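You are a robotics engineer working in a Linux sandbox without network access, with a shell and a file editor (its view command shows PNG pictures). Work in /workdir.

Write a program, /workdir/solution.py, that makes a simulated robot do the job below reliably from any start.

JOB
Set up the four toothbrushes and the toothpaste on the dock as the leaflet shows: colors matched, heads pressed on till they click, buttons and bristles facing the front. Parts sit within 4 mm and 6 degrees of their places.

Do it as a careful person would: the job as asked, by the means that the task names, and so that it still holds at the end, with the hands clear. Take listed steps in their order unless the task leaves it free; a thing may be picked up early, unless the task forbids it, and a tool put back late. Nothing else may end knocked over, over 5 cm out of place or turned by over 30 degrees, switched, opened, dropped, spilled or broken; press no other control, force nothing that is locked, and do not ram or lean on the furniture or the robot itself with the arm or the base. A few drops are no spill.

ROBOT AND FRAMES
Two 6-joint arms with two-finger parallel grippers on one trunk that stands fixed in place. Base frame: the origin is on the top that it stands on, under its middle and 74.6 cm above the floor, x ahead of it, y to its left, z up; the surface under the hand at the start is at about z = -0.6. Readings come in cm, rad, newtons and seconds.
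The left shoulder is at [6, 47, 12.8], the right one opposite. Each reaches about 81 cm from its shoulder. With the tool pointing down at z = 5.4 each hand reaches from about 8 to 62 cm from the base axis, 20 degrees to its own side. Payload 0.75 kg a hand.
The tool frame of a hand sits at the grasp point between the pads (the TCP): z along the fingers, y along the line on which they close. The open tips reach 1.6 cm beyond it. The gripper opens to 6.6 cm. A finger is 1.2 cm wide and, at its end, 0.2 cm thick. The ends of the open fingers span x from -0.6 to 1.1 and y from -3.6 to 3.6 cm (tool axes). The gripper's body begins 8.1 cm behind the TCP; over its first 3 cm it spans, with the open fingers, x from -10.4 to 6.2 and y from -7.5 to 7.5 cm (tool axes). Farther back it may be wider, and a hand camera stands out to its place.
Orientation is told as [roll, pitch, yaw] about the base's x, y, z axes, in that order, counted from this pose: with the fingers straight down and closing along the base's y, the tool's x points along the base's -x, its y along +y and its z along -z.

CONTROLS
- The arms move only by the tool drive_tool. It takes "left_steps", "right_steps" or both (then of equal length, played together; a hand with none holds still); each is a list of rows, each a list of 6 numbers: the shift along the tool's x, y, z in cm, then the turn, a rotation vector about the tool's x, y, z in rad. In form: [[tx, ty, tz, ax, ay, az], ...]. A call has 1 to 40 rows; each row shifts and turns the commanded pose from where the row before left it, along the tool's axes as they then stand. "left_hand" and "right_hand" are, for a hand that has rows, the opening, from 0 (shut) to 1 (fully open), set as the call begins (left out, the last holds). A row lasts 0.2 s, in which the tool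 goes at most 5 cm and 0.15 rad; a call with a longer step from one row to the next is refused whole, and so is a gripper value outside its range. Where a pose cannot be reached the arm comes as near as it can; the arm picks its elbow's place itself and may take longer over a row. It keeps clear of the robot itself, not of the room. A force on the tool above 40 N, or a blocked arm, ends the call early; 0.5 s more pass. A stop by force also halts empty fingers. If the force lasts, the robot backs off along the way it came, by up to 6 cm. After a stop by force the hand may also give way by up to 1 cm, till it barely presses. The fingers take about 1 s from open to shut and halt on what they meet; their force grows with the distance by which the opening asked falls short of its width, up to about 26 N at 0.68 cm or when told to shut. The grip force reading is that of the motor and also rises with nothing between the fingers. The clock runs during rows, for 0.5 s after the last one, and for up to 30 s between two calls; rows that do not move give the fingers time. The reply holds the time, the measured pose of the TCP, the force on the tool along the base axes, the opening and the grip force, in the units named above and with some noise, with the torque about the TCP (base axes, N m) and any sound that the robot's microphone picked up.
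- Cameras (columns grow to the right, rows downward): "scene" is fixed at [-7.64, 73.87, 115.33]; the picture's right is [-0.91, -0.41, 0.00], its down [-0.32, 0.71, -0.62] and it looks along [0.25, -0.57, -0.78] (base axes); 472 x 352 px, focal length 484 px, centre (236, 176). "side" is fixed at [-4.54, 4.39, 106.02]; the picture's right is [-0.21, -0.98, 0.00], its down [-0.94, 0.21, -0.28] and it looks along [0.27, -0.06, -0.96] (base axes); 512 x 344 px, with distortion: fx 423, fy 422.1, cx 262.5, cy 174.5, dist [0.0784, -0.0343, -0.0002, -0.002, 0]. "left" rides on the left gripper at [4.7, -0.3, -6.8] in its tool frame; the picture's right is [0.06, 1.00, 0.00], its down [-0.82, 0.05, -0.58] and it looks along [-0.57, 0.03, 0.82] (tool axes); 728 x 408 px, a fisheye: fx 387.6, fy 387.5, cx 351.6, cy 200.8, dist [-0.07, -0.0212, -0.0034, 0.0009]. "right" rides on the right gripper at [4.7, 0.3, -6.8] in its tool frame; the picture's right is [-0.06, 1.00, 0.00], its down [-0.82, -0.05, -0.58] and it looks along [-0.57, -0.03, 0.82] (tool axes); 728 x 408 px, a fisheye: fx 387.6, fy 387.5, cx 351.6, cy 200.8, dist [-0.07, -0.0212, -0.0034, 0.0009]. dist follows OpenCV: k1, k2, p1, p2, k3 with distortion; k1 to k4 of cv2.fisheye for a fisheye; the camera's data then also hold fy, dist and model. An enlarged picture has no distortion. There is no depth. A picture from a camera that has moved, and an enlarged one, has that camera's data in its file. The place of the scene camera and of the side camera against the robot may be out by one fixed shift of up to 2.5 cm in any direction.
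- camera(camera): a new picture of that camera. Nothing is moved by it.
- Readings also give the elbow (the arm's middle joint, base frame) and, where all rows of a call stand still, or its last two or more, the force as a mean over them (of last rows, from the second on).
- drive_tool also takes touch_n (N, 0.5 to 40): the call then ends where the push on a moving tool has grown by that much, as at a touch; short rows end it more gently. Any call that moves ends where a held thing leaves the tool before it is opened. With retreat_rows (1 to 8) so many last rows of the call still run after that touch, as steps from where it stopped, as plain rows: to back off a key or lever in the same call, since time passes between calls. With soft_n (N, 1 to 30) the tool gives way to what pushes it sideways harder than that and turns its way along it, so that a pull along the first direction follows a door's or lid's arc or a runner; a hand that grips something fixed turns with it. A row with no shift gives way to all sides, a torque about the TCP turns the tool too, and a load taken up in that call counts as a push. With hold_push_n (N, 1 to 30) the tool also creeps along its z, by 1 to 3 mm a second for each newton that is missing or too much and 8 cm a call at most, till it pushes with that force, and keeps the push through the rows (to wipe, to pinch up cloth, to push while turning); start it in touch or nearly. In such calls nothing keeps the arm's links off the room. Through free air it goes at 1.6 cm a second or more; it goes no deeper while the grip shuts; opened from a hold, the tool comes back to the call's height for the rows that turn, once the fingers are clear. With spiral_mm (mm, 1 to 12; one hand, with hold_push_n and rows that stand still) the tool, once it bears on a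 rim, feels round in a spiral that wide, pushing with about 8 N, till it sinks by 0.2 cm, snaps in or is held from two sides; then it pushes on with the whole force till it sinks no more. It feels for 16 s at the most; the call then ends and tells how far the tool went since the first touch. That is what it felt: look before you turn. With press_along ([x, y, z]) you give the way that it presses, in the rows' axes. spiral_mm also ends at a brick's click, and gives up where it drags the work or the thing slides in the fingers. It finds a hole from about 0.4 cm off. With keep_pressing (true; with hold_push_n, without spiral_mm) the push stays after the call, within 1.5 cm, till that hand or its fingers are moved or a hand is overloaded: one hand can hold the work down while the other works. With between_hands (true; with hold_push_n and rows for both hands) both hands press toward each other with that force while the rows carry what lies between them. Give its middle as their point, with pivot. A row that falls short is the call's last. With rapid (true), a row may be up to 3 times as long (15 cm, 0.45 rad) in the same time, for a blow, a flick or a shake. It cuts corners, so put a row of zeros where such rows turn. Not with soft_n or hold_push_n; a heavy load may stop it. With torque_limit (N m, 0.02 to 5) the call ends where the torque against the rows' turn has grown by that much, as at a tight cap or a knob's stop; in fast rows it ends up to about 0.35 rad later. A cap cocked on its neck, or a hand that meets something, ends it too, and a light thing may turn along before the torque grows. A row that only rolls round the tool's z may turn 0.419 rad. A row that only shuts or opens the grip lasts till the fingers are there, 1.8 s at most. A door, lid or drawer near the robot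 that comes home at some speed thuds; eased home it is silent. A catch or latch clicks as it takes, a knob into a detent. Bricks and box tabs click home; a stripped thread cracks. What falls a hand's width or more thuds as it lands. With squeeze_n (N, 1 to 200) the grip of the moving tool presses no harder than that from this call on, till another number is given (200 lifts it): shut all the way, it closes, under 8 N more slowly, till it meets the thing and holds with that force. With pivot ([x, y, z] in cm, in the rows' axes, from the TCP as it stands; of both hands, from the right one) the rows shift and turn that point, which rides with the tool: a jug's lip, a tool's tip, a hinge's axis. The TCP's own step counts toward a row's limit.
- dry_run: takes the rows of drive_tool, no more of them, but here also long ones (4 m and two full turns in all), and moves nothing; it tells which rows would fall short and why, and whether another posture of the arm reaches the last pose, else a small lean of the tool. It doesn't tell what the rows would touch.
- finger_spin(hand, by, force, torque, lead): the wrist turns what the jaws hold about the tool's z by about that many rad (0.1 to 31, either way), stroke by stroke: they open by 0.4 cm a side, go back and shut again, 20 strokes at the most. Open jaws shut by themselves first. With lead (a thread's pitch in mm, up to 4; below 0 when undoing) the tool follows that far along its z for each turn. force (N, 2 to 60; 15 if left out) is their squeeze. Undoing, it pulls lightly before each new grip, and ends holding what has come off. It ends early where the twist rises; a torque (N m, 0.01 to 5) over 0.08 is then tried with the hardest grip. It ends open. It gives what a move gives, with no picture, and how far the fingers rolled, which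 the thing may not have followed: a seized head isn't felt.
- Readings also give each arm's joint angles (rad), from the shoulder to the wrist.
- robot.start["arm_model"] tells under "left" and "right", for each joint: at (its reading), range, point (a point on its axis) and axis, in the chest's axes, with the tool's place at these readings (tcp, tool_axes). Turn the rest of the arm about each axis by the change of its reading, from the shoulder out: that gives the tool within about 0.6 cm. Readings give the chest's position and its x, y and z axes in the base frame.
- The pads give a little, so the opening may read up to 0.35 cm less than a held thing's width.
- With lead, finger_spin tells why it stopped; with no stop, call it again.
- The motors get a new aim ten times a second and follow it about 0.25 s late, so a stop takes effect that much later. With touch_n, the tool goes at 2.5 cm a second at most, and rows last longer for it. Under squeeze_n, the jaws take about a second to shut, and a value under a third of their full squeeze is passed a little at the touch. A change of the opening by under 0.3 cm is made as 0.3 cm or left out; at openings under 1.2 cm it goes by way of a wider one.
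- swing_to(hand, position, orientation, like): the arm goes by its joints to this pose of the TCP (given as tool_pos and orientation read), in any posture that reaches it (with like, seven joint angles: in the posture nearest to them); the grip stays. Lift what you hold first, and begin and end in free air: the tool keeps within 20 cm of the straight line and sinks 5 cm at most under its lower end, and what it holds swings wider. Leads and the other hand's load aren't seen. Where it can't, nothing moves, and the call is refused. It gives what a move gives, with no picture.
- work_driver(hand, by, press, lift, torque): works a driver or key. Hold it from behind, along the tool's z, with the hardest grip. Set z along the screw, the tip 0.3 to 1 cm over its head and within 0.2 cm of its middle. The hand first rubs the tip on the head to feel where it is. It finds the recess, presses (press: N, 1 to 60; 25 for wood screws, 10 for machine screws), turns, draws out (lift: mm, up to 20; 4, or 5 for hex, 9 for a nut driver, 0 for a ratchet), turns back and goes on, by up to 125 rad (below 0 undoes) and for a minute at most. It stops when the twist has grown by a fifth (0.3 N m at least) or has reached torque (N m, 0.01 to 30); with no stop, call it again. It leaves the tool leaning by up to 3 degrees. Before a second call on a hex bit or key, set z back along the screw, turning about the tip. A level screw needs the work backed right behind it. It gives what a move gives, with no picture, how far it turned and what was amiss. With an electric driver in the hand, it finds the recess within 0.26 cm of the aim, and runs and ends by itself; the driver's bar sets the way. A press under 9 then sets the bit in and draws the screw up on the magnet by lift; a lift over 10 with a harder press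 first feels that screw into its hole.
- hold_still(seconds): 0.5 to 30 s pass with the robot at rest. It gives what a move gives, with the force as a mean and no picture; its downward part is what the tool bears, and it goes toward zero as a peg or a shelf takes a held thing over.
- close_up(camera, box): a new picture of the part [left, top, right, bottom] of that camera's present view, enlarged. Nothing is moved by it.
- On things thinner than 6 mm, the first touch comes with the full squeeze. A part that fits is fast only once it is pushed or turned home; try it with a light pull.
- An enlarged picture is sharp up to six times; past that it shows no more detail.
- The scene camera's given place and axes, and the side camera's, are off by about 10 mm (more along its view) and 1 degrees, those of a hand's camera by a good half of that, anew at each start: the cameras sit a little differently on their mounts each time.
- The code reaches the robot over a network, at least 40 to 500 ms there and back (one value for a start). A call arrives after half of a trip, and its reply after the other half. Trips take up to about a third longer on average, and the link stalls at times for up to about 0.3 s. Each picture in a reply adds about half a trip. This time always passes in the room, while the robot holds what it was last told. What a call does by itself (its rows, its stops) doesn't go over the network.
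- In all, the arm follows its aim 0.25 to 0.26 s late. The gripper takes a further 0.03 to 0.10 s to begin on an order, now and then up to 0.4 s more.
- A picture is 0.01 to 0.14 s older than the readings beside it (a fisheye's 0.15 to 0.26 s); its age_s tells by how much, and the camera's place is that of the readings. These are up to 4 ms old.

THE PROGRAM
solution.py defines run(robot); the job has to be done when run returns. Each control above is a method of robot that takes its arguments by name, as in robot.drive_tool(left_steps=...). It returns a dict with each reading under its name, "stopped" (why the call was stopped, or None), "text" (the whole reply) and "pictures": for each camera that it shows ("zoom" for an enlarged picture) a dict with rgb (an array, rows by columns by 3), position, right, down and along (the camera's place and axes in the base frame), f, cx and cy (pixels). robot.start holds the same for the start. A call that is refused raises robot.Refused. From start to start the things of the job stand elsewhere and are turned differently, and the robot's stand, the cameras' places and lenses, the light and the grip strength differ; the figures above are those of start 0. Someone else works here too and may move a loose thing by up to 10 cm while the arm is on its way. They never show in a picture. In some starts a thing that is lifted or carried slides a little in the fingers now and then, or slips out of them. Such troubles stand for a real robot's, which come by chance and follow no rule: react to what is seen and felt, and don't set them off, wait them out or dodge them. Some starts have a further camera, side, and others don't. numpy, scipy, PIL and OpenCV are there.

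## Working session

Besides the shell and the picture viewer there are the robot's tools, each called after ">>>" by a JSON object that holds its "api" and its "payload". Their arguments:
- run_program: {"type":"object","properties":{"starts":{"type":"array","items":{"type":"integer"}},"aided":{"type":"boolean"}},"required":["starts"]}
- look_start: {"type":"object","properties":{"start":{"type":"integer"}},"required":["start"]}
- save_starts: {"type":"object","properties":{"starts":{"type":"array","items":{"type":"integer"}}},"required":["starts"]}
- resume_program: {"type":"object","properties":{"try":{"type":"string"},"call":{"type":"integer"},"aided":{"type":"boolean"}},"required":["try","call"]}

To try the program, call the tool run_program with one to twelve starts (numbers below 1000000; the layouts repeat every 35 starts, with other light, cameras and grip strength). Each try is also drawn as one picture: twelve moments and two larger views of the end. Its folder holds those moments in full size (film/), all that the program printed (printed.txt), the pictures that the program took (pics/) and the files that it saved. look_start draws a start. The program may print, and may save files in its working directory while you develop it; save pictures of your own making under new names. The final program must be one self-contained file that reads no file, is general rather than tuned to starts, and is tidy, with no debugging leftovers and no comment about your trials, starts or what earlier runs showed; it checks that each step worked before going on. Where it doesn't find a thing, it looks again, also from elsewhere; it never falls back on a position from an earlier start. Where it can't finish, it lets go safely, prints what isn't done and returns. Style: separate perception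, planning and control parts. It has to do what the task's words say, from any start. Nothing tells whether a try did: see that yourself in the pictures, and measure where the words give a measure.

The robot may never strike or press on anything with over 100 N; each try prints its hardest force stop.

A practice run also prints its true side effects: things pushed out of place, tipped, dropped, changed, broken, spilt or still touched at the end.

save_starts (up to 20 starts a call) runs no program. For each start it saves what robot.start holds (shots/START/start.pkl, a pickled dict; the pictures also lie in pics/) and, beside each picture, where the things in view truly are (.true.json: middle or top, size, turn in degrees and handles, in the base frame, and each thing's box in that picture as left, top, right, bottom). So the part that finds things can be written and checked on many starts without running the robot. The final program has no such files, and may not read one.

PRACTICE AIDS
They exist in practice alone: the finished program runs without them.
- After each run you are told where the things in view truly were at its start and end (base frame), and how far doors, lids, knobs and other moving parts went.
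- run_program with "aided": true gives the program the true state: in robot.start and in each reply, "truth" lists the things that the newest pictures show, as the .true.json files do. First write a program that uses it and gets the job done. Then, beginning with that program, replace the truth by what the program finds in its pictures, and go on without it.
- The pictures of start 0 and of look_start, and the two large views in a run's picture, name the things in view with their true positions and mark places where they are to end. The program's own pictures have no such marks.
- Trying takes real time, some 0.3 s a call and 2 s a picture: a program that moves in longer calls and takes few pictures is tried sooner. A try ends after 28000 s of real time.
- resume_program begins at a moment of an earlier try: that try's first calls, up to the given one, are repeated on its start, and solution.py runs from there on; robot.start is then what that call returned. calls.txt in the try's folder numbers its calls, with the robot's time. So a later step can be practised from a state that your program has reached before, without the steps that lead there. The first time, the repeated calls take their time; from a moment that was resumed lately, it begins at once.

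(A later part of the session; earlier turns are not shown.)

```bash
cd /workdir; wc -l src/*.py; cat src/90_job.py
```

```text
   133 src/00_geometry.py
    80 src/05_arm.py
   152 src/10_shapes.py
   257 src/15_models.py
   104 src/20_view.py
    92 src/30_fit.py
    93 src/35_search.py
   142 src/37_detect.py
    60 src/38_spin.py
    72 src/39_calibration.py
   144 src/50_paths.py
   196 src/55_grasps.py
   201 src/70_control.py
   351 src/80_job.py
   388 src/90_job.py
  2465 total
# ======================================================================================
# The job
# ======================================================================================

class Job(Cell):
    """Takes, places, turns and presses the parts."""

    SQUARE = 2 * DEG

    def spaces_for(self, part):
        handling = HANDLING[part.shape]
        return {side: self.space(arm, hand_balls(handling.opening, handling.width), [part])
                for side, arm in self.arms.items()}

    def route(self, part, stopovers=4):
        return Route(part.shape, self.spaces_for(part), np.array([part.goal] + free_spots(self.scene, stopovers)))

    def take(self, arm, part, tool):
        """Close the fingers on a part, after a last look from close by."""
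        handling, planned, middle = HANDLING[part.shape], part.pose, part.middle
        if abs(arm.width - handling.opening) > 0.3:
            arm.grip(handling.opening)
        self.travel(arm, arm.true.angles(tool @ shift(BACK_OFF)))
        if not self.refit(arm.look(around(part.corners, 0.5)), part, 0.25) or norm(part.middle - middle) > 0.8:
            raise Setback(f'the {part.name} has moved')
        tool = part.pose @ inverse(planned) @ tool
        try:
            self.close_in(arm, tool)
            arm.grip(0, squeeze_n=handling.squeeze)
            LOG('  shut', arm.width, arm.reply[arm.side + '_grasp_force'])
            if abs(arm.width - handling.width) > 0.6:
                raise Setback(f'the fingers missed the {part.name}')
        except Setback:
            part.fumbles.append(apply(tool, TIPS[None]))
            arm.grip(handling.opening)
            arm.slide(tool @ shift(BACK_OFF))
            raise
        arm.load, arm.in_hand = part, centred(inverse(arm.tool) @ part.pose)
        arm.stance, arm.hitches = part.shape.stance(part.pose), 0
        part.held, part.pose = True, None

    def close_in(self, arm, tool):
        """Bring the open fingers round a part, without leaning on whatever they may meet."""
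        def miss():
            return apply(tool - arm.tool, PINCH[None])[0]

        def leans():
            return -miss()[2] > arm.give(9) or arm.force[2] > 11

        arm.slide(tool, pace=0.3)
        if norm(miss()) > 0.9:
            raise Setback('something is in the way of the fingers')
        if norm(miss()) > 0.18 and not leans():
            arm.come_again(tool[:3, :3] @ BACK_OFF / 2, np.clip(miss(), -0.3, 0.3))
        if norm(miss()) > 0.35 or leans():
            arm.slide(up(0.05) @ arm.tool)
        LOG('  at', to_twist(inverse(tool) @ arm.tool), arm.force)

    def check_hold(self, arm, points=np.zeros((0, 3))):
        """See how the load sits in the fingers; return the view, which also shows the points."""
        part = arm.load
        for margin in (0.5, 3):
            if arm.width < 0.3:
                raise Setback(f'the {part.name} has slipped out')
            view = arm.look(np.vstack([around(apply(arm.load_pose, part.shape.corners), margin), points]))
            fit = fit_in_hand(view, part.shape, arm.tool, arm.in_hand, self.scene.screens())
            LOG('  hold', fit.score, fit.shown, arm.width, to_twist(inverse(arm.tool @ shift(PINCH)) @ fit.pose @ inverse(arm.in_hand) @ shift(PINCH)), DEV.compare(part, fit.pose))
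            SHOW('hold', view, (part.shape, fit.pose))
            if fit.score > (0.5 if margin < 1 else 0.4) and fit.shown > 0.1:
                arm.in_hand = inverse(arm.tool) @ fit.pose
                return view
        raise Setback(f'the {part.name} does not sit well in the fingers')

    def check_seat(self, arm, slack):
        """See the load and as much as shows of its seat in one picture, so that the arm's errors drop out."""
        part = arm.load
        view = self.check_hold(arm, around(part.mouth, 5 if part.support.shape is DOCK else 0.6))
        return self.fit_seat(view, part, slack)

    def release(self, arm, pose):
        """Let go of the load, which should come to rest in the given pose; back off and see whether it did."""
        part = arm.load
        arm.load, part.held, part.pose = None, False, pose
        arm.grip(HANDLING[part.shape].opening)
        arm.slide(arm.tool @ shift(BACK_OFF))
        if part.shape is COVER and part.sits(2):
            self.look_on_seat(part)
            return
        view = arm.look(around(part.corners, 2))
        if part.support.shape is HANDLE and part.sits(2):
            self.refit(view, part.support, 0.15)
        if not self.refit(view, part, 0.2) and part.pose is not None:
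            self.examine(part)

    def pick(self, part):
        self.examine(part)
        if part.shape in FRONTS and not part.front_known:
            self.find_front(part)
        if part.shape is COVER and tilt_of(part.pose) > 1:
            self.find_open_end(part)
        if self.scene.missing():
            raise Setback(f'something near the {part.name} has moved')
        plan = None
        for stopovers in (0, 4):
            route = self.route(part, stopovers)
            with suppress(Setback):
                plan = route.pick(part, self.scene.ground, anyhow=stopovers > 0)
                if plan[0] < 6.5:
                    break
        if plan is None:
            raise Setback(f'the {part.name} cannot be taken where it is')
        arm, tool = self.arms[plan[1]], plan[2]
        LOG('PICK', part.name, *plan[:2], len(route.poses), 'pitch', np.arcsin(-tool[2, 2]) / DEG, tool[:3, 3], arm.true.angles(tool))
        self.take(arm, part, tool)
        part.clicked = False
        on_brush = arm.load_pose[2, 3] > HANDLE_SHOULDER
        arm.slide(up(HANDLING[part.shape].rise + 1.5 if on_brush else 3.5) @ arm.tool, pace=0.3)
        self.check_hold(arm)
        return arm, route

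    def put(self, arm, route, aside=False):
        """Bring the load to its seat, or else to the best spot on the table."""
        stances = [arm.stance, *(shift(on_axis([0, 1.5, 4])) @ arm.load.shape.stance(arm.load_pose))]
        at_goal, target = route.place(arm.side, arm.in_hand, stances, self.scene.ground, aside)
        LOG('PUT', arm.load.name, at_goal, yaw_of(inverse(arm.load.goal) @ target) / DEG, 'hold', (inverse(arm.in_hand) @ shift(PINCH))[2, 3], 'flipped' * int(arm.in_hand[0, 2] > 0), np.arcsin(-arm.in_hand[2, 2]) / DEG, arm.true.angles(target @ inverse(arm.in_hand)))
        if at_goal:
            target = self.seat(arm, turn(2, yaw_of(target)))
        else:
            self.travel(arm, arm.true.angles(up(2) @ target @ inverse(arm.in_hand)))
            with suppress(Setback):
                self.check_hold(arm)
            arm.slide(up(0.6) @ target @ inverse(arm.in_hand), pace=0.15)
            arm.glide(UPWARD * (target - arm.load_pose)[2, 3])
        self.release(arm, target)

    def seat(self, arm, attitude):
        """Lower the load onto its seat; return its pose there."""
        part, handling = arm.load, HANDLING[arm.load.shape]
        hover = handling.rise + 2

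        def tool_for(height):
            return shift(part.over_seat(height)) @ attitude @ inverse(arm.in_hand)

        self.sight(part.support, part.mouth, near=arm.true.angles(tool_for(hover)))
        if not self.check_seat(arm, 0.25):
            self.examine(part.support)
        self.travel(arm, arm.true.angles(tool_for(hover)))
        self.check_hold(arm)
        safe_height = arm.tool[2, 3]
        try:
            self.pass_gate(arm, tool_for)
            self.slide_home(arm, tool_for)
        except Setback:
            rise = max(safe_height - arm.tool[2, 3], part.over_seat(hover)[2] - arm.load_pose[2, 3])
            arm.slide(up(rise) @ arm.tool, pace=0.3)
            raise
        return shift(part.over_seat(handling.halts[-1])) @ attitude

    def pass_gate(self, arm, tool_for):
        """Bring the load past the narrowest place; `tool_for` gives the tool's pose for a height over the seat."""
        part, (above, through) = arm.load, HANDLING[arm.load.shape].gate
        # The camera is least sure of distances, so further tries are spread along its line of sight.
        ahead = unit((arm.load_pose - arm.true.camera(arm.q))[:3, 3] * LEVEL)
        # A cover passes the bristles best when it is a little toward the front.
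        middle = -0.16 * part.goal[:3, 1] * (part.shape is COVER)
        for distance in (0, 0.12, -0.12, 0.24, -0.24):
            self.check_upright(arm, 8 * DEG)
            aside = middle + ahead * distance + RANDOM.normal(0, 0.07, 3) * LEVEL * (part.setbacks > 0)
            arm.slide(*shift(aside) @ [tool_for(above + 1.5), tool_for(above)], pace=0.2)
            self.line_up(arm, above, aside)
            if self.lower(arm, through, 0.22):
                self.check_upright(arm, 10 * DEG)
                return
        raise Setback(f'the {part.name} does not go on')

    def slide_home(self, arm, tool_for):
        """Bring the load on down to where it is let go; a cover is kept upright and centred on its long way."""
        part, is_cover = arm.load, arm.load.shape is COVER
        for height in HANDLING[part.shape].halts:
            arrived = self.lower(arm, height + 0.05, 0.8 if is_cover else 0.4, centring=is_cover)
            if is_cover and tilt_of(arm.load_pose) > 5 * DEG:
                self.check_upright(arm, 16 * DEG)
                arm.slide(tool_for(max(height, (arm.load_pose - part.goal)[2, 3])), pace=0.2)
            if not arrived and height == HANDLING[part.shape].halts[0]:
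                raise Setback(f'the {part.name} did not go home')
            if arrived and is_cover:
                self.line_up(arm, height, leeway=2.2)

    def check_upright(self, arm, allowed):
        if tilt_of(arm.load_pose) > allowed:
            raise Setback(f'the {arm.load.name} has swung in the fingers')

    def line_up(self, arm, height, aside=0, leeway=1.0):
        """Come down to a height over the seat again and again, till the load's foot is seen right there."""
        for allowed, share in ((0.05, 0.9), (0.06, 0.7), (0.08, 0.6), (0.12, 0.6), (np.inf, 0)):
            self.check_seat(arm, 0.1)
            miss = arm.load.over_seat(height) + aside - arm.load_pose[:3, 3]
            LOG('  over', miss, aside)
            if norm(miss * [1, 1, 0.6]) > 1:
                raise Setback(f'the {arm.load.name} has slid in the fingers')
            if norm(miss * [1, 1, 0.12]) < leeway * allowed:
                return
            arm.come_again(2.6 * UPWARD, share * miss * [1, 1, 0.7])

    def lower(self, arm, height, allowed, centring=False):
        """Go on down till the load is at a height over its seat; return whether it fell short by less than allowed."""
        target = arm.load.over_seat(height)
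        for _ in range(2):
            way = target - arm.load_pose[:3, 3]
            arm.glide(way * [centring, centring, way[2] < 0])
            self.check_hold(arm)
            LOG('  down', height, (arm.load_pose - arm.load.goal)[:3, 3], 'tilt %.1f' % (tilt_of(arm.load_pose) / DEG), arm.reply[arm.side + '_force'])
            shortfall = arm.load_pose[2, 3] - target[2]
            sticks = allowed < shortfall < max(1.6 * allowed, arm.give(7))  # so much may be due to the joints' friction
            if not sticks or tilt_of(arm.load_pose) > 8 * DEG:
                break
        return shortfall < allowed

    def twist(self, part, angle, strain=np.eye(4), then_press=False):
        """Turn a part on its seat by an angle, or as far as one grasp can; `strain` shifts or leans it meanwhile."""
        side, tool, stroke = plan_twist(self.spaces_for(part), part, angle)
        arm = self.arms[side]
        LOG('TWIST', part.name, side, angle / DEG, stroke / DEG, 'lean', tilt_of(strain) / DEG, then_press, 'z', part.offset[2, 3], 'pitch', np.arcsin(-tool[2, 2]) / DEG, arm.true.angles(tool))
        self.take(arm, part, tool)
        pose = shift(arm.load_pose[:3, 3]) @ turn(2, yaw_of(arm.load_pose))
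        arc = pose @ turn(2, np.linspace(0, stroke, 2 + int(abs(stroke) / 0.15))) @ inverse(arm.in_hand)
        try:
            arm.slide(*strain @ arc, pace=0.6)
            LOG('  turned', to_twist(inverse(pose @ turn(2, stroke)) @ arm.load_pose))
            if then_press:
                self.press(arm, arc[-1])
            elif tilt_of(strain) > DEG:
                arm.slide(arc[-1], pace=0.3)
        finally:
            pose[2, 3] = part.goal[2, 3] if part.clicked else arm.load_pose[2, 3]
            self.release(arm, pose @ turn(2, yaw_of(inverse(pose) @ arm.load_pose)))

    def press(self, arm, tool):
        """Press the held head down harder and harder, till it clicks."""
        for force in (6, 12, 16, 20, 23, 26, 29, 32, 35):
            arm.bear_down(up(arm.tool[2, 3] - tool[2, 3]) @ tool, force)
            LOG('  press', force, to_twist(shift(-tool[:3, 3]) @ arm.tool @ inverse(tool) @ shift(tool[:3, 3])), arm.reply[arm.side + '_force'], arm.width, arm.reply.get('heard'))
            if arm.load.clicked or arm.tool[2, 3] < tool[2, 3] - 2:
                break
        arm.bear_down(arm.tool, 0)

    def shake_down(self, cover):
        """Roll a cover to and fro between loose fingers, where it has caught on the head's foot."""
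        side, tool, stroke = plan_twist(self.spaces_for(cover), cover, RANDOM.choice([-0.4, 0.4]), height_cost=0.5)
        arm = self.arms[side]
        LOG('SHAKE', side, stroke / DEG, 'z', cover.offset[2, 3], 'pitch', np.arcsin(-tool[2, 2]) / DEG)
        self.take(arm, cover, tool)
        turns, nudges = np.array([0, 1, 1, 0, 0]) * stroke, np.outer([1, -1, 1, -1, 0], [0, 0.7, 0])
        try:
            arm.grip(HANDLING[COVER].width + 0.5)
            arm.slide(*arm.load_pose @ turn(2, turns) @ inverse(arm.in_hand) @ shift(nudges), pace=0.3)
        finally:
            self.release(arm, cover.goal)

    def advance(self, part):
        """Do the next thing that a part needs."""
        holder = self.holder
        if holder and holder.width < 0.3:
            holder.load.lose(holder.tool[:3, 3])
            holder.load = None
        elif self.scene.uncertain():
            self.search()
        elif holder:
            holder.hitches += 1
            holder.load.bad_holds.append(holder.in_hand[:3, 3])
            self.put(holder, self.route(holder.load), aside=holder.hitches > 2)
        elif part.shape is COVER and part.sits(2.2) and not part.sits() and part.tries % 5:
            self.shake_down(part)
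        elif not part.sits(1.8 * (part.shape is HEAD)):
            self.put(*self.pick(part))
        elif part.shape is HANDLE:
            self.square_handle(part)
        elif part.shape is HEAD:
            self.fasten_head(part)
        else:
            part.done = True

    def is_square(self, handle, leeway=1.0):
        return handle.sits() and handle.front_known and abs(yaw_of(handle.offset)) < leeway * self.SQUARE

    def square_handle(self, handle):
        self.find_front(handle)
        handle.done = self.is_square(handle, 1 + handle.tries / 20)
        head = next(part for part in self.scene.parts if part.support is handle and part.shape is HEAD)
        if not handle.done and head.clicked and handle.setbacks % 2:  # a handle may be hemmed in by its neighbours
            self.twist(head, turn_wanted(handle))
            head.done = False
        elif not handle.done:
            self.twist(handle, turn_wanted(handle))

    def fasten_head(self, head):
        """Turn a head on its shaft till it is square with its handle, press it on, and measure it once more."""
        handle = head.support
        measured = all([self.find_front(handle), self.find_front(head)]) or head.tries > 20
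        head.skew = yaw_of(head.offset)
        LOG('  skew', head.skew / DEG, 'handle', yaw_of(handle.offset) / DEG, measured, head.front_known, handle.front_known, 'z', head.offset[2, 3])
        if not handle.front_known or not (measured or self.is_square(handle, 5)):
            self.twist(handle, turn_wanted(handle))
        elif not measured or abs(head.skew) > self.SQUARE * (1.6 + head.tries / 20):
            self.twist(head, turn_wanted(head), strain_for(head))
        elif head.clicked or (head.tries > 10 and head.sits()):
            # The two now turn as one, so they share what angle is left between them.
            handle.seat = shift(handle.seat[:3, 3]) @ turn(2, -0.4 * head.skew)
            head.done, handle.done = True, self.is_square(handle)
        else:
            self.twist(head, -head.skew, then_press=True)

    def do_step(self, parts):
        """Seat the parts of one of the leaflet's steps, the one with the longest way first."""
        places = [part.middle for part in parts if part.pose is not None]
        queue = [part for part in parts if not part.done]
        if not self.scene.missing():
            queue.sort(key=lambda part: -norm(part.goal[:3, 3] - np.mean(places, 0)))
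        while queue:
            part = queue[0]
            part.tries += 1
            if part.tries > 40:
                raise Stuck(f'the {part.name} could not be seated')
            try:
                self.advance(part)
            except Setback as setback:
                print(f'Trying anew: {setback}')
                LOG('SETBACK', setback)
                part.setbacks += 1
                if not part.held:
                    queue.append(queue.pop(0))
            if part.done:
                LOG('DONE', part.name, to_twist(part.offset), DEV.save(self, part.name))
                queue.remove(part)

    def inspect(self):
        """Look over the finished work; what does not pass has to be done again."""
        handles, _, _, covers, pastes = self.scene.steps
        for parts, look in ((handles, self.find_front), (covers, self.look_on_seat), (pastes, self.examine)):
            for part in parts:
                if not self.scene.missing():
                    with suppress(Setback):
                        look(part)
                    part.done = self.is_square(part, 1.6) if part.shape is HANDLE else part.sits()
                    LOG('INSPECT', part.name, part.done, part.sits(9) and to_twist(part.offset))

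    def open_steps(self):
        return [parts for parts in self.scene.steps if not all(part.done for part in parts)]

    def do_all(self):
        """Take the leaflet's steps in their order, till the work passes inspection."""
        for _ in range(4):
            while self.open_steps():
                self.do_step(self.open_steps()[0])
            self.inspect()
            if not self.open_steps():
                return

    def withdraw(self):
        """Set down what is still held, and take both hands away."""
        for _ in range(3):
            with suppress(Setback):
                if self.holder:
                    self.put(self.holder, self.route(self.holder.load), aside=True)
                for arm in self.arms.values():
                    self.park(arm)

    def report(self):
        """Print how the finished brushes were seen to stand, and what is not done."""
        for part in self.scene.parts:
            if part.shape is HEAD and part.done and part.support.sits():
                button = yaw_of(inverse(self.scene.dock.pose) @ part.support.pose)
                print(f'{part.colour}: button {button / DEG:+.0f} deg, bristles {(button + part.skew) / DEG:+.0f} deg,',
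                      'clicked' if part.clicked else 'no click heard')
        left = [part.name for part in self.scene.parts if not part.done]
        print('Not done: ' + ', '.join(left) if left else 'All parts are in their places.')


def run(robot):
    job = Job(robot)
    try:
        job.wake()
        job.search(job.calibrate())
        job.do_all()
    except Exception as trouble:  # whatever it is, the hands still have to let go safely
        print(f'Giving up: {trouble!r}')
    job.withdraw()
    job.report()
```

```bash
cd /workdir; cat src/80_job.py
```

```text
# ======================================================================================
# The robot at its table: moving about and looking
# ======================================================================================

ABOVE_ALL = 19.0


class Cell:
    """Moves the arms safely and keeps the scene up to date."""

    REST = np.array([0, -0.7, 1.7, 0, 1.7, 0])

    def __init__(self, robot):
        self.arms = {side: Arm(robot, side) for side in SIDES}
        self.arms['left'].other, self.arms['right'].other = self.arms['right'], self.arms['left']
        self.scene = Scene({side: arm.nominal.base[:3, 3] for side, arm in self.arms.items()})

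    @property
    def holder(self):
        return next((arm for arm in self.arms.values() if arm.load), None)

    def space(self, arm, balls=None, without=()):
        """An arm's room; while a thing's place is uncertain, the hand has to stay above all."""
        solids = self.scene.solids(without) + [(PARKED_ARM, self.scene.bases[arm.other.side]), self.scene.backdrop()]
        floor = ABOVE_ALL if self.scene.uncertain() else 0
        return Space(arm.true, solids, arm.balls() if balls is None else balls, floor)

    def screens(self, without):
        """The solids that hide other things, an opaque load among them."""
        loads = [(arm.load.shape, arm.load_pose) for arm in self.arms.values() if arm.load]
        return self.scene.screens(without) + [(shape, pose) for shape, pose in loads if shape is not COVER]

    def travel(self, arm, q):
        if not in_range(q):
            raise Setback(f'the {arm.side} arm cannot reach there')
        if np.abs(q - arm.q).max() > 0.01:
            self.park(arm.other)
            arm.follow(self.space(arm).path(arm.q, q), 0.8 if arm.load else 1)

    def park(self, arm):
        if np.abs(arm.q - self.REST).max() > 0.1:
            arm.follow(self.space(arm).path(arm.q, self.REST))

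    def open_wide(self, arm):
        """Take empty fingers out of their camera's way."""
        if not arm.load and arm.width < 6 and self.space(arm, hand_balls(FULL_OPENING)).room(arm.q[None])[0] > 1:
            arm.grip(FULL_OPENING)

    def wake(self):
        """Lift both hands over everything and draw them back."""
        for arm in self.arms.values():
            arm.take_aim()
            arm.grip(FULL_OPENING)
            inward = (arm.true.base - arm.tool)[:3, 3] * [1, 1, 0]
            rise = max(30 - arm.tool[2, 3], 1)
            arm.slide(shift(unit(inward) * max(norm(inward) - 30, 0) + [0, 0, rise]) @ arm.tool, pace=1)

    def calibrate(self):
        """Sight the dock from many sides with each hand, to learn where the hands and cameras truly are.

        Returns the views that were taken."""
        calibration = Calibration({side: arm.nominal for side, arm in self.arms.items()})
        taken = [(view, arm, q) for arm in self.arms.values() for view, q in self.circle_dock(arm, calibration)]
        for view, arm, q in taken:
            view.place(arm.true.camera(q))
        LOG('state', calibration.state, 'cost', (calibration.misfits(calibration.state) ** 2).sum() / 2)
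        return [view for view, _, _ in taken]

    def circle_dock(self, arm, calibration, wanted=9):
        """Gather an arm's sightings of the dock; return the views, each with the posture in which it was taken."""
        dock, sightings = self.scene.dock, calibration.sightings[arm.side]
        taken, whites, hint = [], [], AHEAD
        for attempt in range(40):
            try:
                self.face_dock(arm, calibration, hint, attempt)
            except Setback:
                continue
            view = arm.look(breadth=0.74)
            taken.append((view, arm.q))
            fits = [find_large([view], dock, slack=(1.1, 0.06))] if len(sightings) < 3 else []
            if dock.pose is not None:
                doubt = calibration.doubt(arm.side, arm.q) + 9 * calibration.NOISE
                fits.append(fit_shape([view], DOCK, dock.pose, doubt, tries=80))
            fit = max(fits, key=lambda fit: fit.score)
            LOG('cal', arm.side, fit.score, fit.shown)
            if fit.good(0.5):
                hint = fit.pose[:3, 3]
            if fit.score > 0.65 and fit.shown > (0.9 if len(sightings) < 3 else 0.6):
                calibration.add_dock(arm.side, arm.q, view, fit)
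                whites.extend(view.pixels_at(apply(fit.pose, DOCK.inner_probes)))
                if len(sightings) == wanted:
                    calibration.add_fingertips(arm.side, [view for view, _ in taken[-wanted:]])
                dock.pose = calibration.dock_pose() if any(calibration.sightings.values()) else None
                for each in self.arms.values():
                    each.true = calibration.kinematics(each.side)
            if len(sightings) == wanted:
                arm.white[:] = np.median(whites, 0)
                return taken
        raise Stuck('the dock was not found')

    def face_dock(self, arm, calibration, hint, attempt):
        """Go to where a look at the dock tells most; while its place is unknown, look ever wider round the hint."""
        dock, misses = self.scene.dock, attempt - len(calibration.sightings[arm.side])
        if dock.pose is None:
            targets = hint + RANDOM.normal(0, min(1.5 * attempt, 9), (1, 3)) * LEVEL
            q = vantages(self.space(arm), targets, (36, 42), (40, 88))
            cost = arm.true.camera(q)[:, 2, 2] - 3 * arm.sees(q, around(targets, 12)).mean(1)
        else:
            q = vantages(self.space(arm), dock.middle[None], (26, 40), (40, 88))
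            cost = (0.5 * norm(q - arm.q) - 25 * arm.sees(q, apply(dock.pose, DOCK.inner_probes)).mean(1)
                    - np.linalg.slogdet(calibration.doubt(arm.side, q) + calibration.NOISE)[1])
        self.travel(arm, q[cheapest(cost + RANDOM.normal(0, 0.3 * misses, len(q)))])

    def search(self, views=()):
        """Look from ever new places, first where the missing things are likeliest, till all are found."""
        scene, views = self.scene, deque(views, 12)
        points = np.pad(grid(*WORK_AREA, 4), ((0, 0), (0, 1)), constant_values=2)
        seen = np.zeros(len(points))
        for count in range(100):
            for thing in scene.missing():
                if thing.support is None and views:
                    fit = find_large(views, thing, scene.screens())
                    LOG('large', thing.name, fit.score, fit.shown)
                    if fit.score > 0.5 and fit.shown > 0.5:
                        scene.set_down(thing, fit.pose)
                elif count % 10 == 0 and thing.lost_near_seat:
                    with suppress(Setback):
                        self.examine(thing.support)
                        self.look_on_seat(thing)
            if not scene.uncertain():
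                return
            worth = 0.2 ** seen * sum(thing.likelihood(points) for thing in scene.missing())
            with suppress(Setback):
                hunches = [hunch for thing in scene.missing() for hunch in thing.hunches]
                arm = self.peer_at(RANDOM.choice(hunches)) if hunches and count % 2 else self.overlook(points, worth)
                views.append(arm.look())
                seen += (arm.sees(arm.q[None], points)[0] * sharpness(points, views[-1].eye)
                         * np.where(hidden(views[-1].eye, points, scene.screens()), 0.5, 1))
                SHOW('search', views[-1], (TRAY, scene.tray.pose), (LEAFLET, scene.leaflet.pose))
                if all(thing in scene.parts for thing in scene.missing()):
                    self.confirm(arm)
                    self.spot(arm, views[-1])
                    for part in scene.missing():
                        if count > 15 or part.last_place is not None:
                            self.spot_anyhow(arm, views[-1], part)
        raise Stuck('not found: ' + ', '.join(thing.name for thing in scene.uncertain()))

    def look_on_seat(self, part):
        """See from low down, and past its neighbours, whether a part is on its seat and how deep."""
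        corners = apply(part.goal, part.shape.corners)
        low, across = cone(UPWARD, 62, 90), cone(self.scene.dock.pose[:3, 0], 45, 135)
        arm = self.sight(part, corners, lambda ways: low(ways) + across(unit(ways * LEVEL)))
        self.open_wide(arm)
        view = arm.look(around(corners, 1.5))
        fit = fit_on_seat(view, part, self.scene.screens([part])) if self.fit_seat(view, part, 0.2) else NO_FIT
        LOG('  on seat', part.name, fit.score, fit.shown, fit.pose is not None and (to_twist(inverse(part.goal) @ fit.pose), DEV.compare(part, fit.pose)), 'elev %.0f' % (np.arcsin(unit(view.eye - corners.mean(0))[2]) / DEG))
        SHOW('refit', view, (part.shape, fit.pose))
        if fit.good(0.4) and part.colour in ('clear', colour_of(view, part.shape, fit.pose)):
            part.pose = fit.pose
        else:
            part.lose(corners.mean(0))

    def fit_seat(self, view, part, slack):
        """Update the pose of a part's support from what a view shows of it near the seat; return whether it did."""
        support = part.support
        on_dock = support.shape is DOCK
        stack = [part] if on_dock else [other for other in self.scene.parts if other.support is support]
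        doubt = spread(support.pose, shift(part.mouth.mean(0)), slack, [0.004, 0.004, slack / 15 * on_dock])
        fit = fit_shape([view], SEATS[part.shape], support.pose, doubt, self.screens(stack + [support]))
        LOG('  seat', fit.score, fit.shown, ((fit.pose - part.support.pose) @ part.seat @ up(HANDLING[part.shape].gate[0]))[:3, 3], 'tilt %.1f' % (tilt_of(fit.pose) / DEG), 'eye', view.eye - part.goal[:3, 3])
        SHOW('hold', view, (part.shape, None), (SEATS[part.shape], fit.pose))
        if fit.good(0.08):
            support.pose = fit.pose
        return fit.good(0.08)

    def overlook(self, points, worth):
        """Bring a camera to where it sees the points that are worth most, and glimpsed parts anew; return its arm."""
        glimpsed = [part for part in self.scene.parts if part.glimpse is not None]
        sides = np.vstack([0 * points] + [part.glimpse for part in glimpsed])
        points = np.vstack([points] + [part.middle for part in glimpsed])
        worth = np.r_[worth / (worth.sum() or 1), np.full(len(glimpsed), 0.03)]
        options = []
        for arm in self.arms.values():
            q = vantages(self.space(arm), RANDOM.choice(points, 200, p=worth / worth.sum()), (28, 42), (45, 75))
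            eyes = arm.true.camera(q)[:, None, :3, 3]
            ways = unit(eyes - points)
            anew = ((ways * sides).sum(2) < 0.93) & (ways[..., 2] * norm(sides) < 0.92)
            gain = (arm.sees(q, points) * sharpness(points, eyes) * anew) @ worth
            options += zip(gain * RANDOM.uniform(0.9, 1, len(q)) * (1 - 0.1 * norm(q - arm.q)), [arm] * len(q), q)
        _, arm, q = options[cheapest(np.array([-option[0] for option in options]))[0]]
        self.travel(arm, q)
        self.open_wide(arm)
        return arm

    def peer_at(self, place):
        """Bring a camera near a place, from whichever side; return its arm."""
        side = np.r_[RANDOM.normal(size=2), 1.5]
        arm = self.sight(None, around((place + 2 * UPWARD)[None], 2), cone(side, 0, 10))
        self.open_wide(arm)
        return arm

    def confirm(self, arm):
        """Keep the glimpsed parts that have the same place and colour from the side where a camera now is."""
        eye = arm.true.camera(arm.q)[:3, 3]
        for part in self.scene.parts:
            if (part.glimpse is not None and unit(eye - part.middle) @ part.glimpse < 0.96
                    and not vague(part.shape, part.pose, eye) and arm.sees(arm.q[None], part.corners).mean() > 0.6):
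                view = arm.look(around(part.corners, 1))
                fit = fit_again(view, part, self.scene.screens([part]), 0.5, 0.3)
                LOG('  confirm', part.name, fit.score, fit.shown, (fit.pose - part.pose)[:3, 3], DEV.compare(part, fit.pose))
                SHOW('confirm', view, (part.shape, fit.pose))
                if fit.good(0.5) and colour_of(view, part.shape, fit.pose) == part.colour:
                    part.pose, part.glimpse = fit.pose, None
                elif fit.shown > 0.6:
                    part.lose(part.last_place)

    def spot(self, arm, view):
        """Note the missing parts that a view shows standing or lying."""
        scene, places = self.scene, open_places(self.scene)
        for shape in (PASTE, HANDLE, RING, HEAD, COVER):
            for ways in stances_of(shape):
                wanted = sum(part.shape is shape for part in scene.missing())
                if wanted:
                    for pose, cov in guesses(view, unexplained(view, scene), shape, ways, places, wanted + 2):
                        self.try_guess(arm, view, shape, pose, cov)

    def spot_anyhow(self, arm, view, part):
        """Note a missing part that leans on or lies among other things; its colour tells where to look for it."""
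        scene, places, coloured = self.scene, open_places(self.scene), part.shape is not COVER
        among = [other for other in scene.parts if coloured and other.colour != part.colour and not other.done]
        mask = unexplained(view, scene, among)
        if coloured:
            hunch = stray_colour(view, mask, part.colour, places)
            LOG('  hunch', part.name, hunch)
            if hunch is None:
                return
            part.hunches.append(hunch)
            places = places[norm(np.cross(places - hunch, unit(view.eye - hunch))) < 2 + 0.7 * part.shape.height]
        for pose, cov in guesses(view, mask, part.shape, leanings_of(part.shape), places, 2):
            self.try_guess(arm, view, part.shape, pose, cov, among, 0.5 if coloured else 0.65)

    def try_guess(self, arm, view, shape, pose, cov, among=(), shown=0.65):
        """Look closely where a view may show a part, maybe `among` others, and note it if it is there."""
        scene, solids = self.scene, self.scene.solids([self.scene.tray, *among])
        kind = [part for part in scene.parts if part.shape is shape and not (part.held or part.done or part in among)]
        if all(part.pose is not None for part in kind) or overlaps(shape, pose, solids):
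            return
        rough = fit_shape([view], shape, pose, cov, scene.screens(), tries=16)
        if rough.score < (0.42 if shape is COVER and tilt_of(pose) < 0.1 else 0.52) or rough.shown < shown:
            return
        close = arm.look(around(apply(rough.pose, shape.corners), 0.5))
        fit = fit_shape([close], shape, surfaced(shape, rough.pose, view.eye), cov / 2, scene.screens())
        colour = colour_of(close, shape, fit.pose) if fit.good(shown) else None
        LOG('  guess', shape.name, round(tilt_of(pose) / DEG), rough.score, fit.score, fit.shown, colour, fit.pose[:3, 3])
        SHOW('guess %s %.2f' % (shape.name, fit.score), close, (shape, fit.pose))
        alike = [part for part in kind if part.colour == colour]
        if alike and not overlaps(shape, fit.pose, solids):
            part = min(alike, key=lambda part: part.pose is not None)
            part.pose, part.front_known = surfaced(shape, fit.pose, view.eye), False
            part.glimpse = unit(view.eye - part.middle)

    def sight(self, thing, points, amiss=cone(UPWARD, 0, 180), near=None):
        """Bring a camera to where it sees points of a thing well, from a direction that is little `amiss`;
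        return its arm.  A hand with a load does this itself, and close to the posture `near`."""
        middle, screens, options = points.mean(0), self.scene.solids([thing, self.scene.tray]), []
        for arm in [self.holder] if self.holder else self.arms.values():
            first, space = arm.q if near is None else near, self.space(arm)
            others = vantages(space, middle[None], (16, 28), (15, 85)) if near is None else stand_offs(space, near)
            q = np.vstack([first, others])
            eyes = arm.true.camera(q)[:, :3, 3]
            cost = ((0.4 if near is None else 2) * norm(q - first) + 8 * (1 - arm.sees(q, points).mean(1))
                    + 0.15 * np.maximum(norm(eyes - middle) - 22, 0) + 5.2 * amiss(unit(eyes - middle)))
            options += [(cost[index] + 8 * hidden(eyes[index], points, screens).mean(), arm, q[index])
                        for index in np.argsort(cost)[:30]]
        _, arm, q = min(options, key=lambda option: option[0])
        self.travel(arm, q)
        return arm

    def refit(self, view, thing, slack=0.3):
        """Update a thing's pose from a view, if it shows there; it is lost if it plainly does not."""
        fit = fit_again(view, thing, self.screens([thing]), slack)
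        LOG('  refit', thing.name, fit.score, fit.shown, (fit.pose - thing.pose)[:3, 3], 'tilt %.1f' % (tilt_of(fit.pose) / DEG), DEV.compare(thing, fit.pose))
        SHOW('refit', view, (thing.shape, fit.pose))
        if fit.good(0.25):
            thing.pose = fit.pose
        elif fit.score < 0.3 and fit.shown > 0.7 and not thing.done:
            thing.lose(thing.middle)
        return fit.good(0.25)

    def examine(self, thing):
        """Make sure that a thing, and all that is near it, still is where it was."""
        amiss = cone(thing.pose[:3, 2], 25, 48) if tilt_of(thing.pose) < 1 else cone(UPWARD, 0, 25)
        for _ in range(3):
            arm = self.sight(thing, thing.corners, amiss)
            self.open_wide(arm)
            nearby = [other for other in self.scene.parts + [self.scene.tray]
                      if other is not thing and other.pose is not None and not other.done
                      and other.shape.distance(apply(inverse(other.pose), thing.middle[None]), 20)[0] < 10]
            if nearby:
                view = arm.look(around(np.vstack([other.corners for other in nearby]), 1))
                for other in nearby:
                    self.refit(view, other)
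            if self.refit(arm.look(around(thing.corners, 1)), thing, 0.5):
                return
            if thing.pose is None:
                break
            amiss = cone(np.r_[unit(RANDOM.normal(size=2)), 1], 0, 20)
        else:
            thing.lose(thing.middle)
        raise Setback(f'the {thing.name} is not where it was')

    def find_foot(self, part):
        """Look at a lying part from above and from both ends, to tell which way round it is."""
        ways, scores = [copy(part), copy(part)], np.zeros(2)
        ways[1].pose = part.pose @ up(part.shape.height) @ turn(0, np.pi)
        for sign in (0, 1, -1):
            arm = self.sight(part, part.corners, cone(sign * part.pose[:3, 2] + 0.9 * UPWARD, 0, 10))
            view = arm.look(around(part.corners, 1))
            scores += [right_way_round(view, way, self.scene.screens()) for way in ways]
            LOG('  ends', scores, unit(view.eye - part.middle) @ part.pose[:3, 2])
            SHOW('ends', view, (part.shape, part.pose))
        part.pose = ways[np.argmax(scores)].pose

    def find_front(self, part):
        """Turn a handle's or head's pose toward its button or bristles; return whether they could be measured."""
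        shape, stands = part.shape, tilt_of(part.pose) < 1
        evidence, tried = np.zeros(len(TURNS)), []
        for attempt in range(5 if stands else 1):
            front = around(apply(part.pose, FRONTS[shape][0]), 0.8)
            aimed = stands and (attempt or part.front_known)
            arm = self.sight(part, front, front_zone(part, tried) if aimed else cone(UPWARD, 25 * stands, 70))
            view = arm.look(part.corners)
            tried.append(unit(view.eye - front.mean(0)))
            if not self.refit(view, part, 0.15):
                self.examine(part)
                continue
            evidence += front_evidence(view, shape, part.colour, part.pose)
            best = np.argmax(evidence + 0.01 * sum(np.roll(evidence, index) for index in range(-8, 9)))
            found, near = evidence[best] > 0.25, not 1 < best < len(TURNS) - 1
            LOG('  front', attempt, best, evidence[best], evidence[0])
            elsewhere = found and not near and (attempt or evidence[0] < 0.75 * evidence[best])
            if not part.front_known or evidence[0] < -0.5 or elsewhere:
                part.pose, evidence, part.front_known = part.pose @ TURNS[best], np.roll(evidence, -best), False
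            angle = fine_turn(view, shape, part.pose, self.scene.screens([part])) if found else None
            if angle is not None:
                part.pose, part.front_known = part.pose @ turn(2, angle), True
                LOG('  fine', angle / DEG, DEV.compare(part, part.pose))
                return True
            if attempt and near and off_front(shape, part.pose, tried[-1]) > 15 * DEG:  # no hand gets before it
                break
        return False
```

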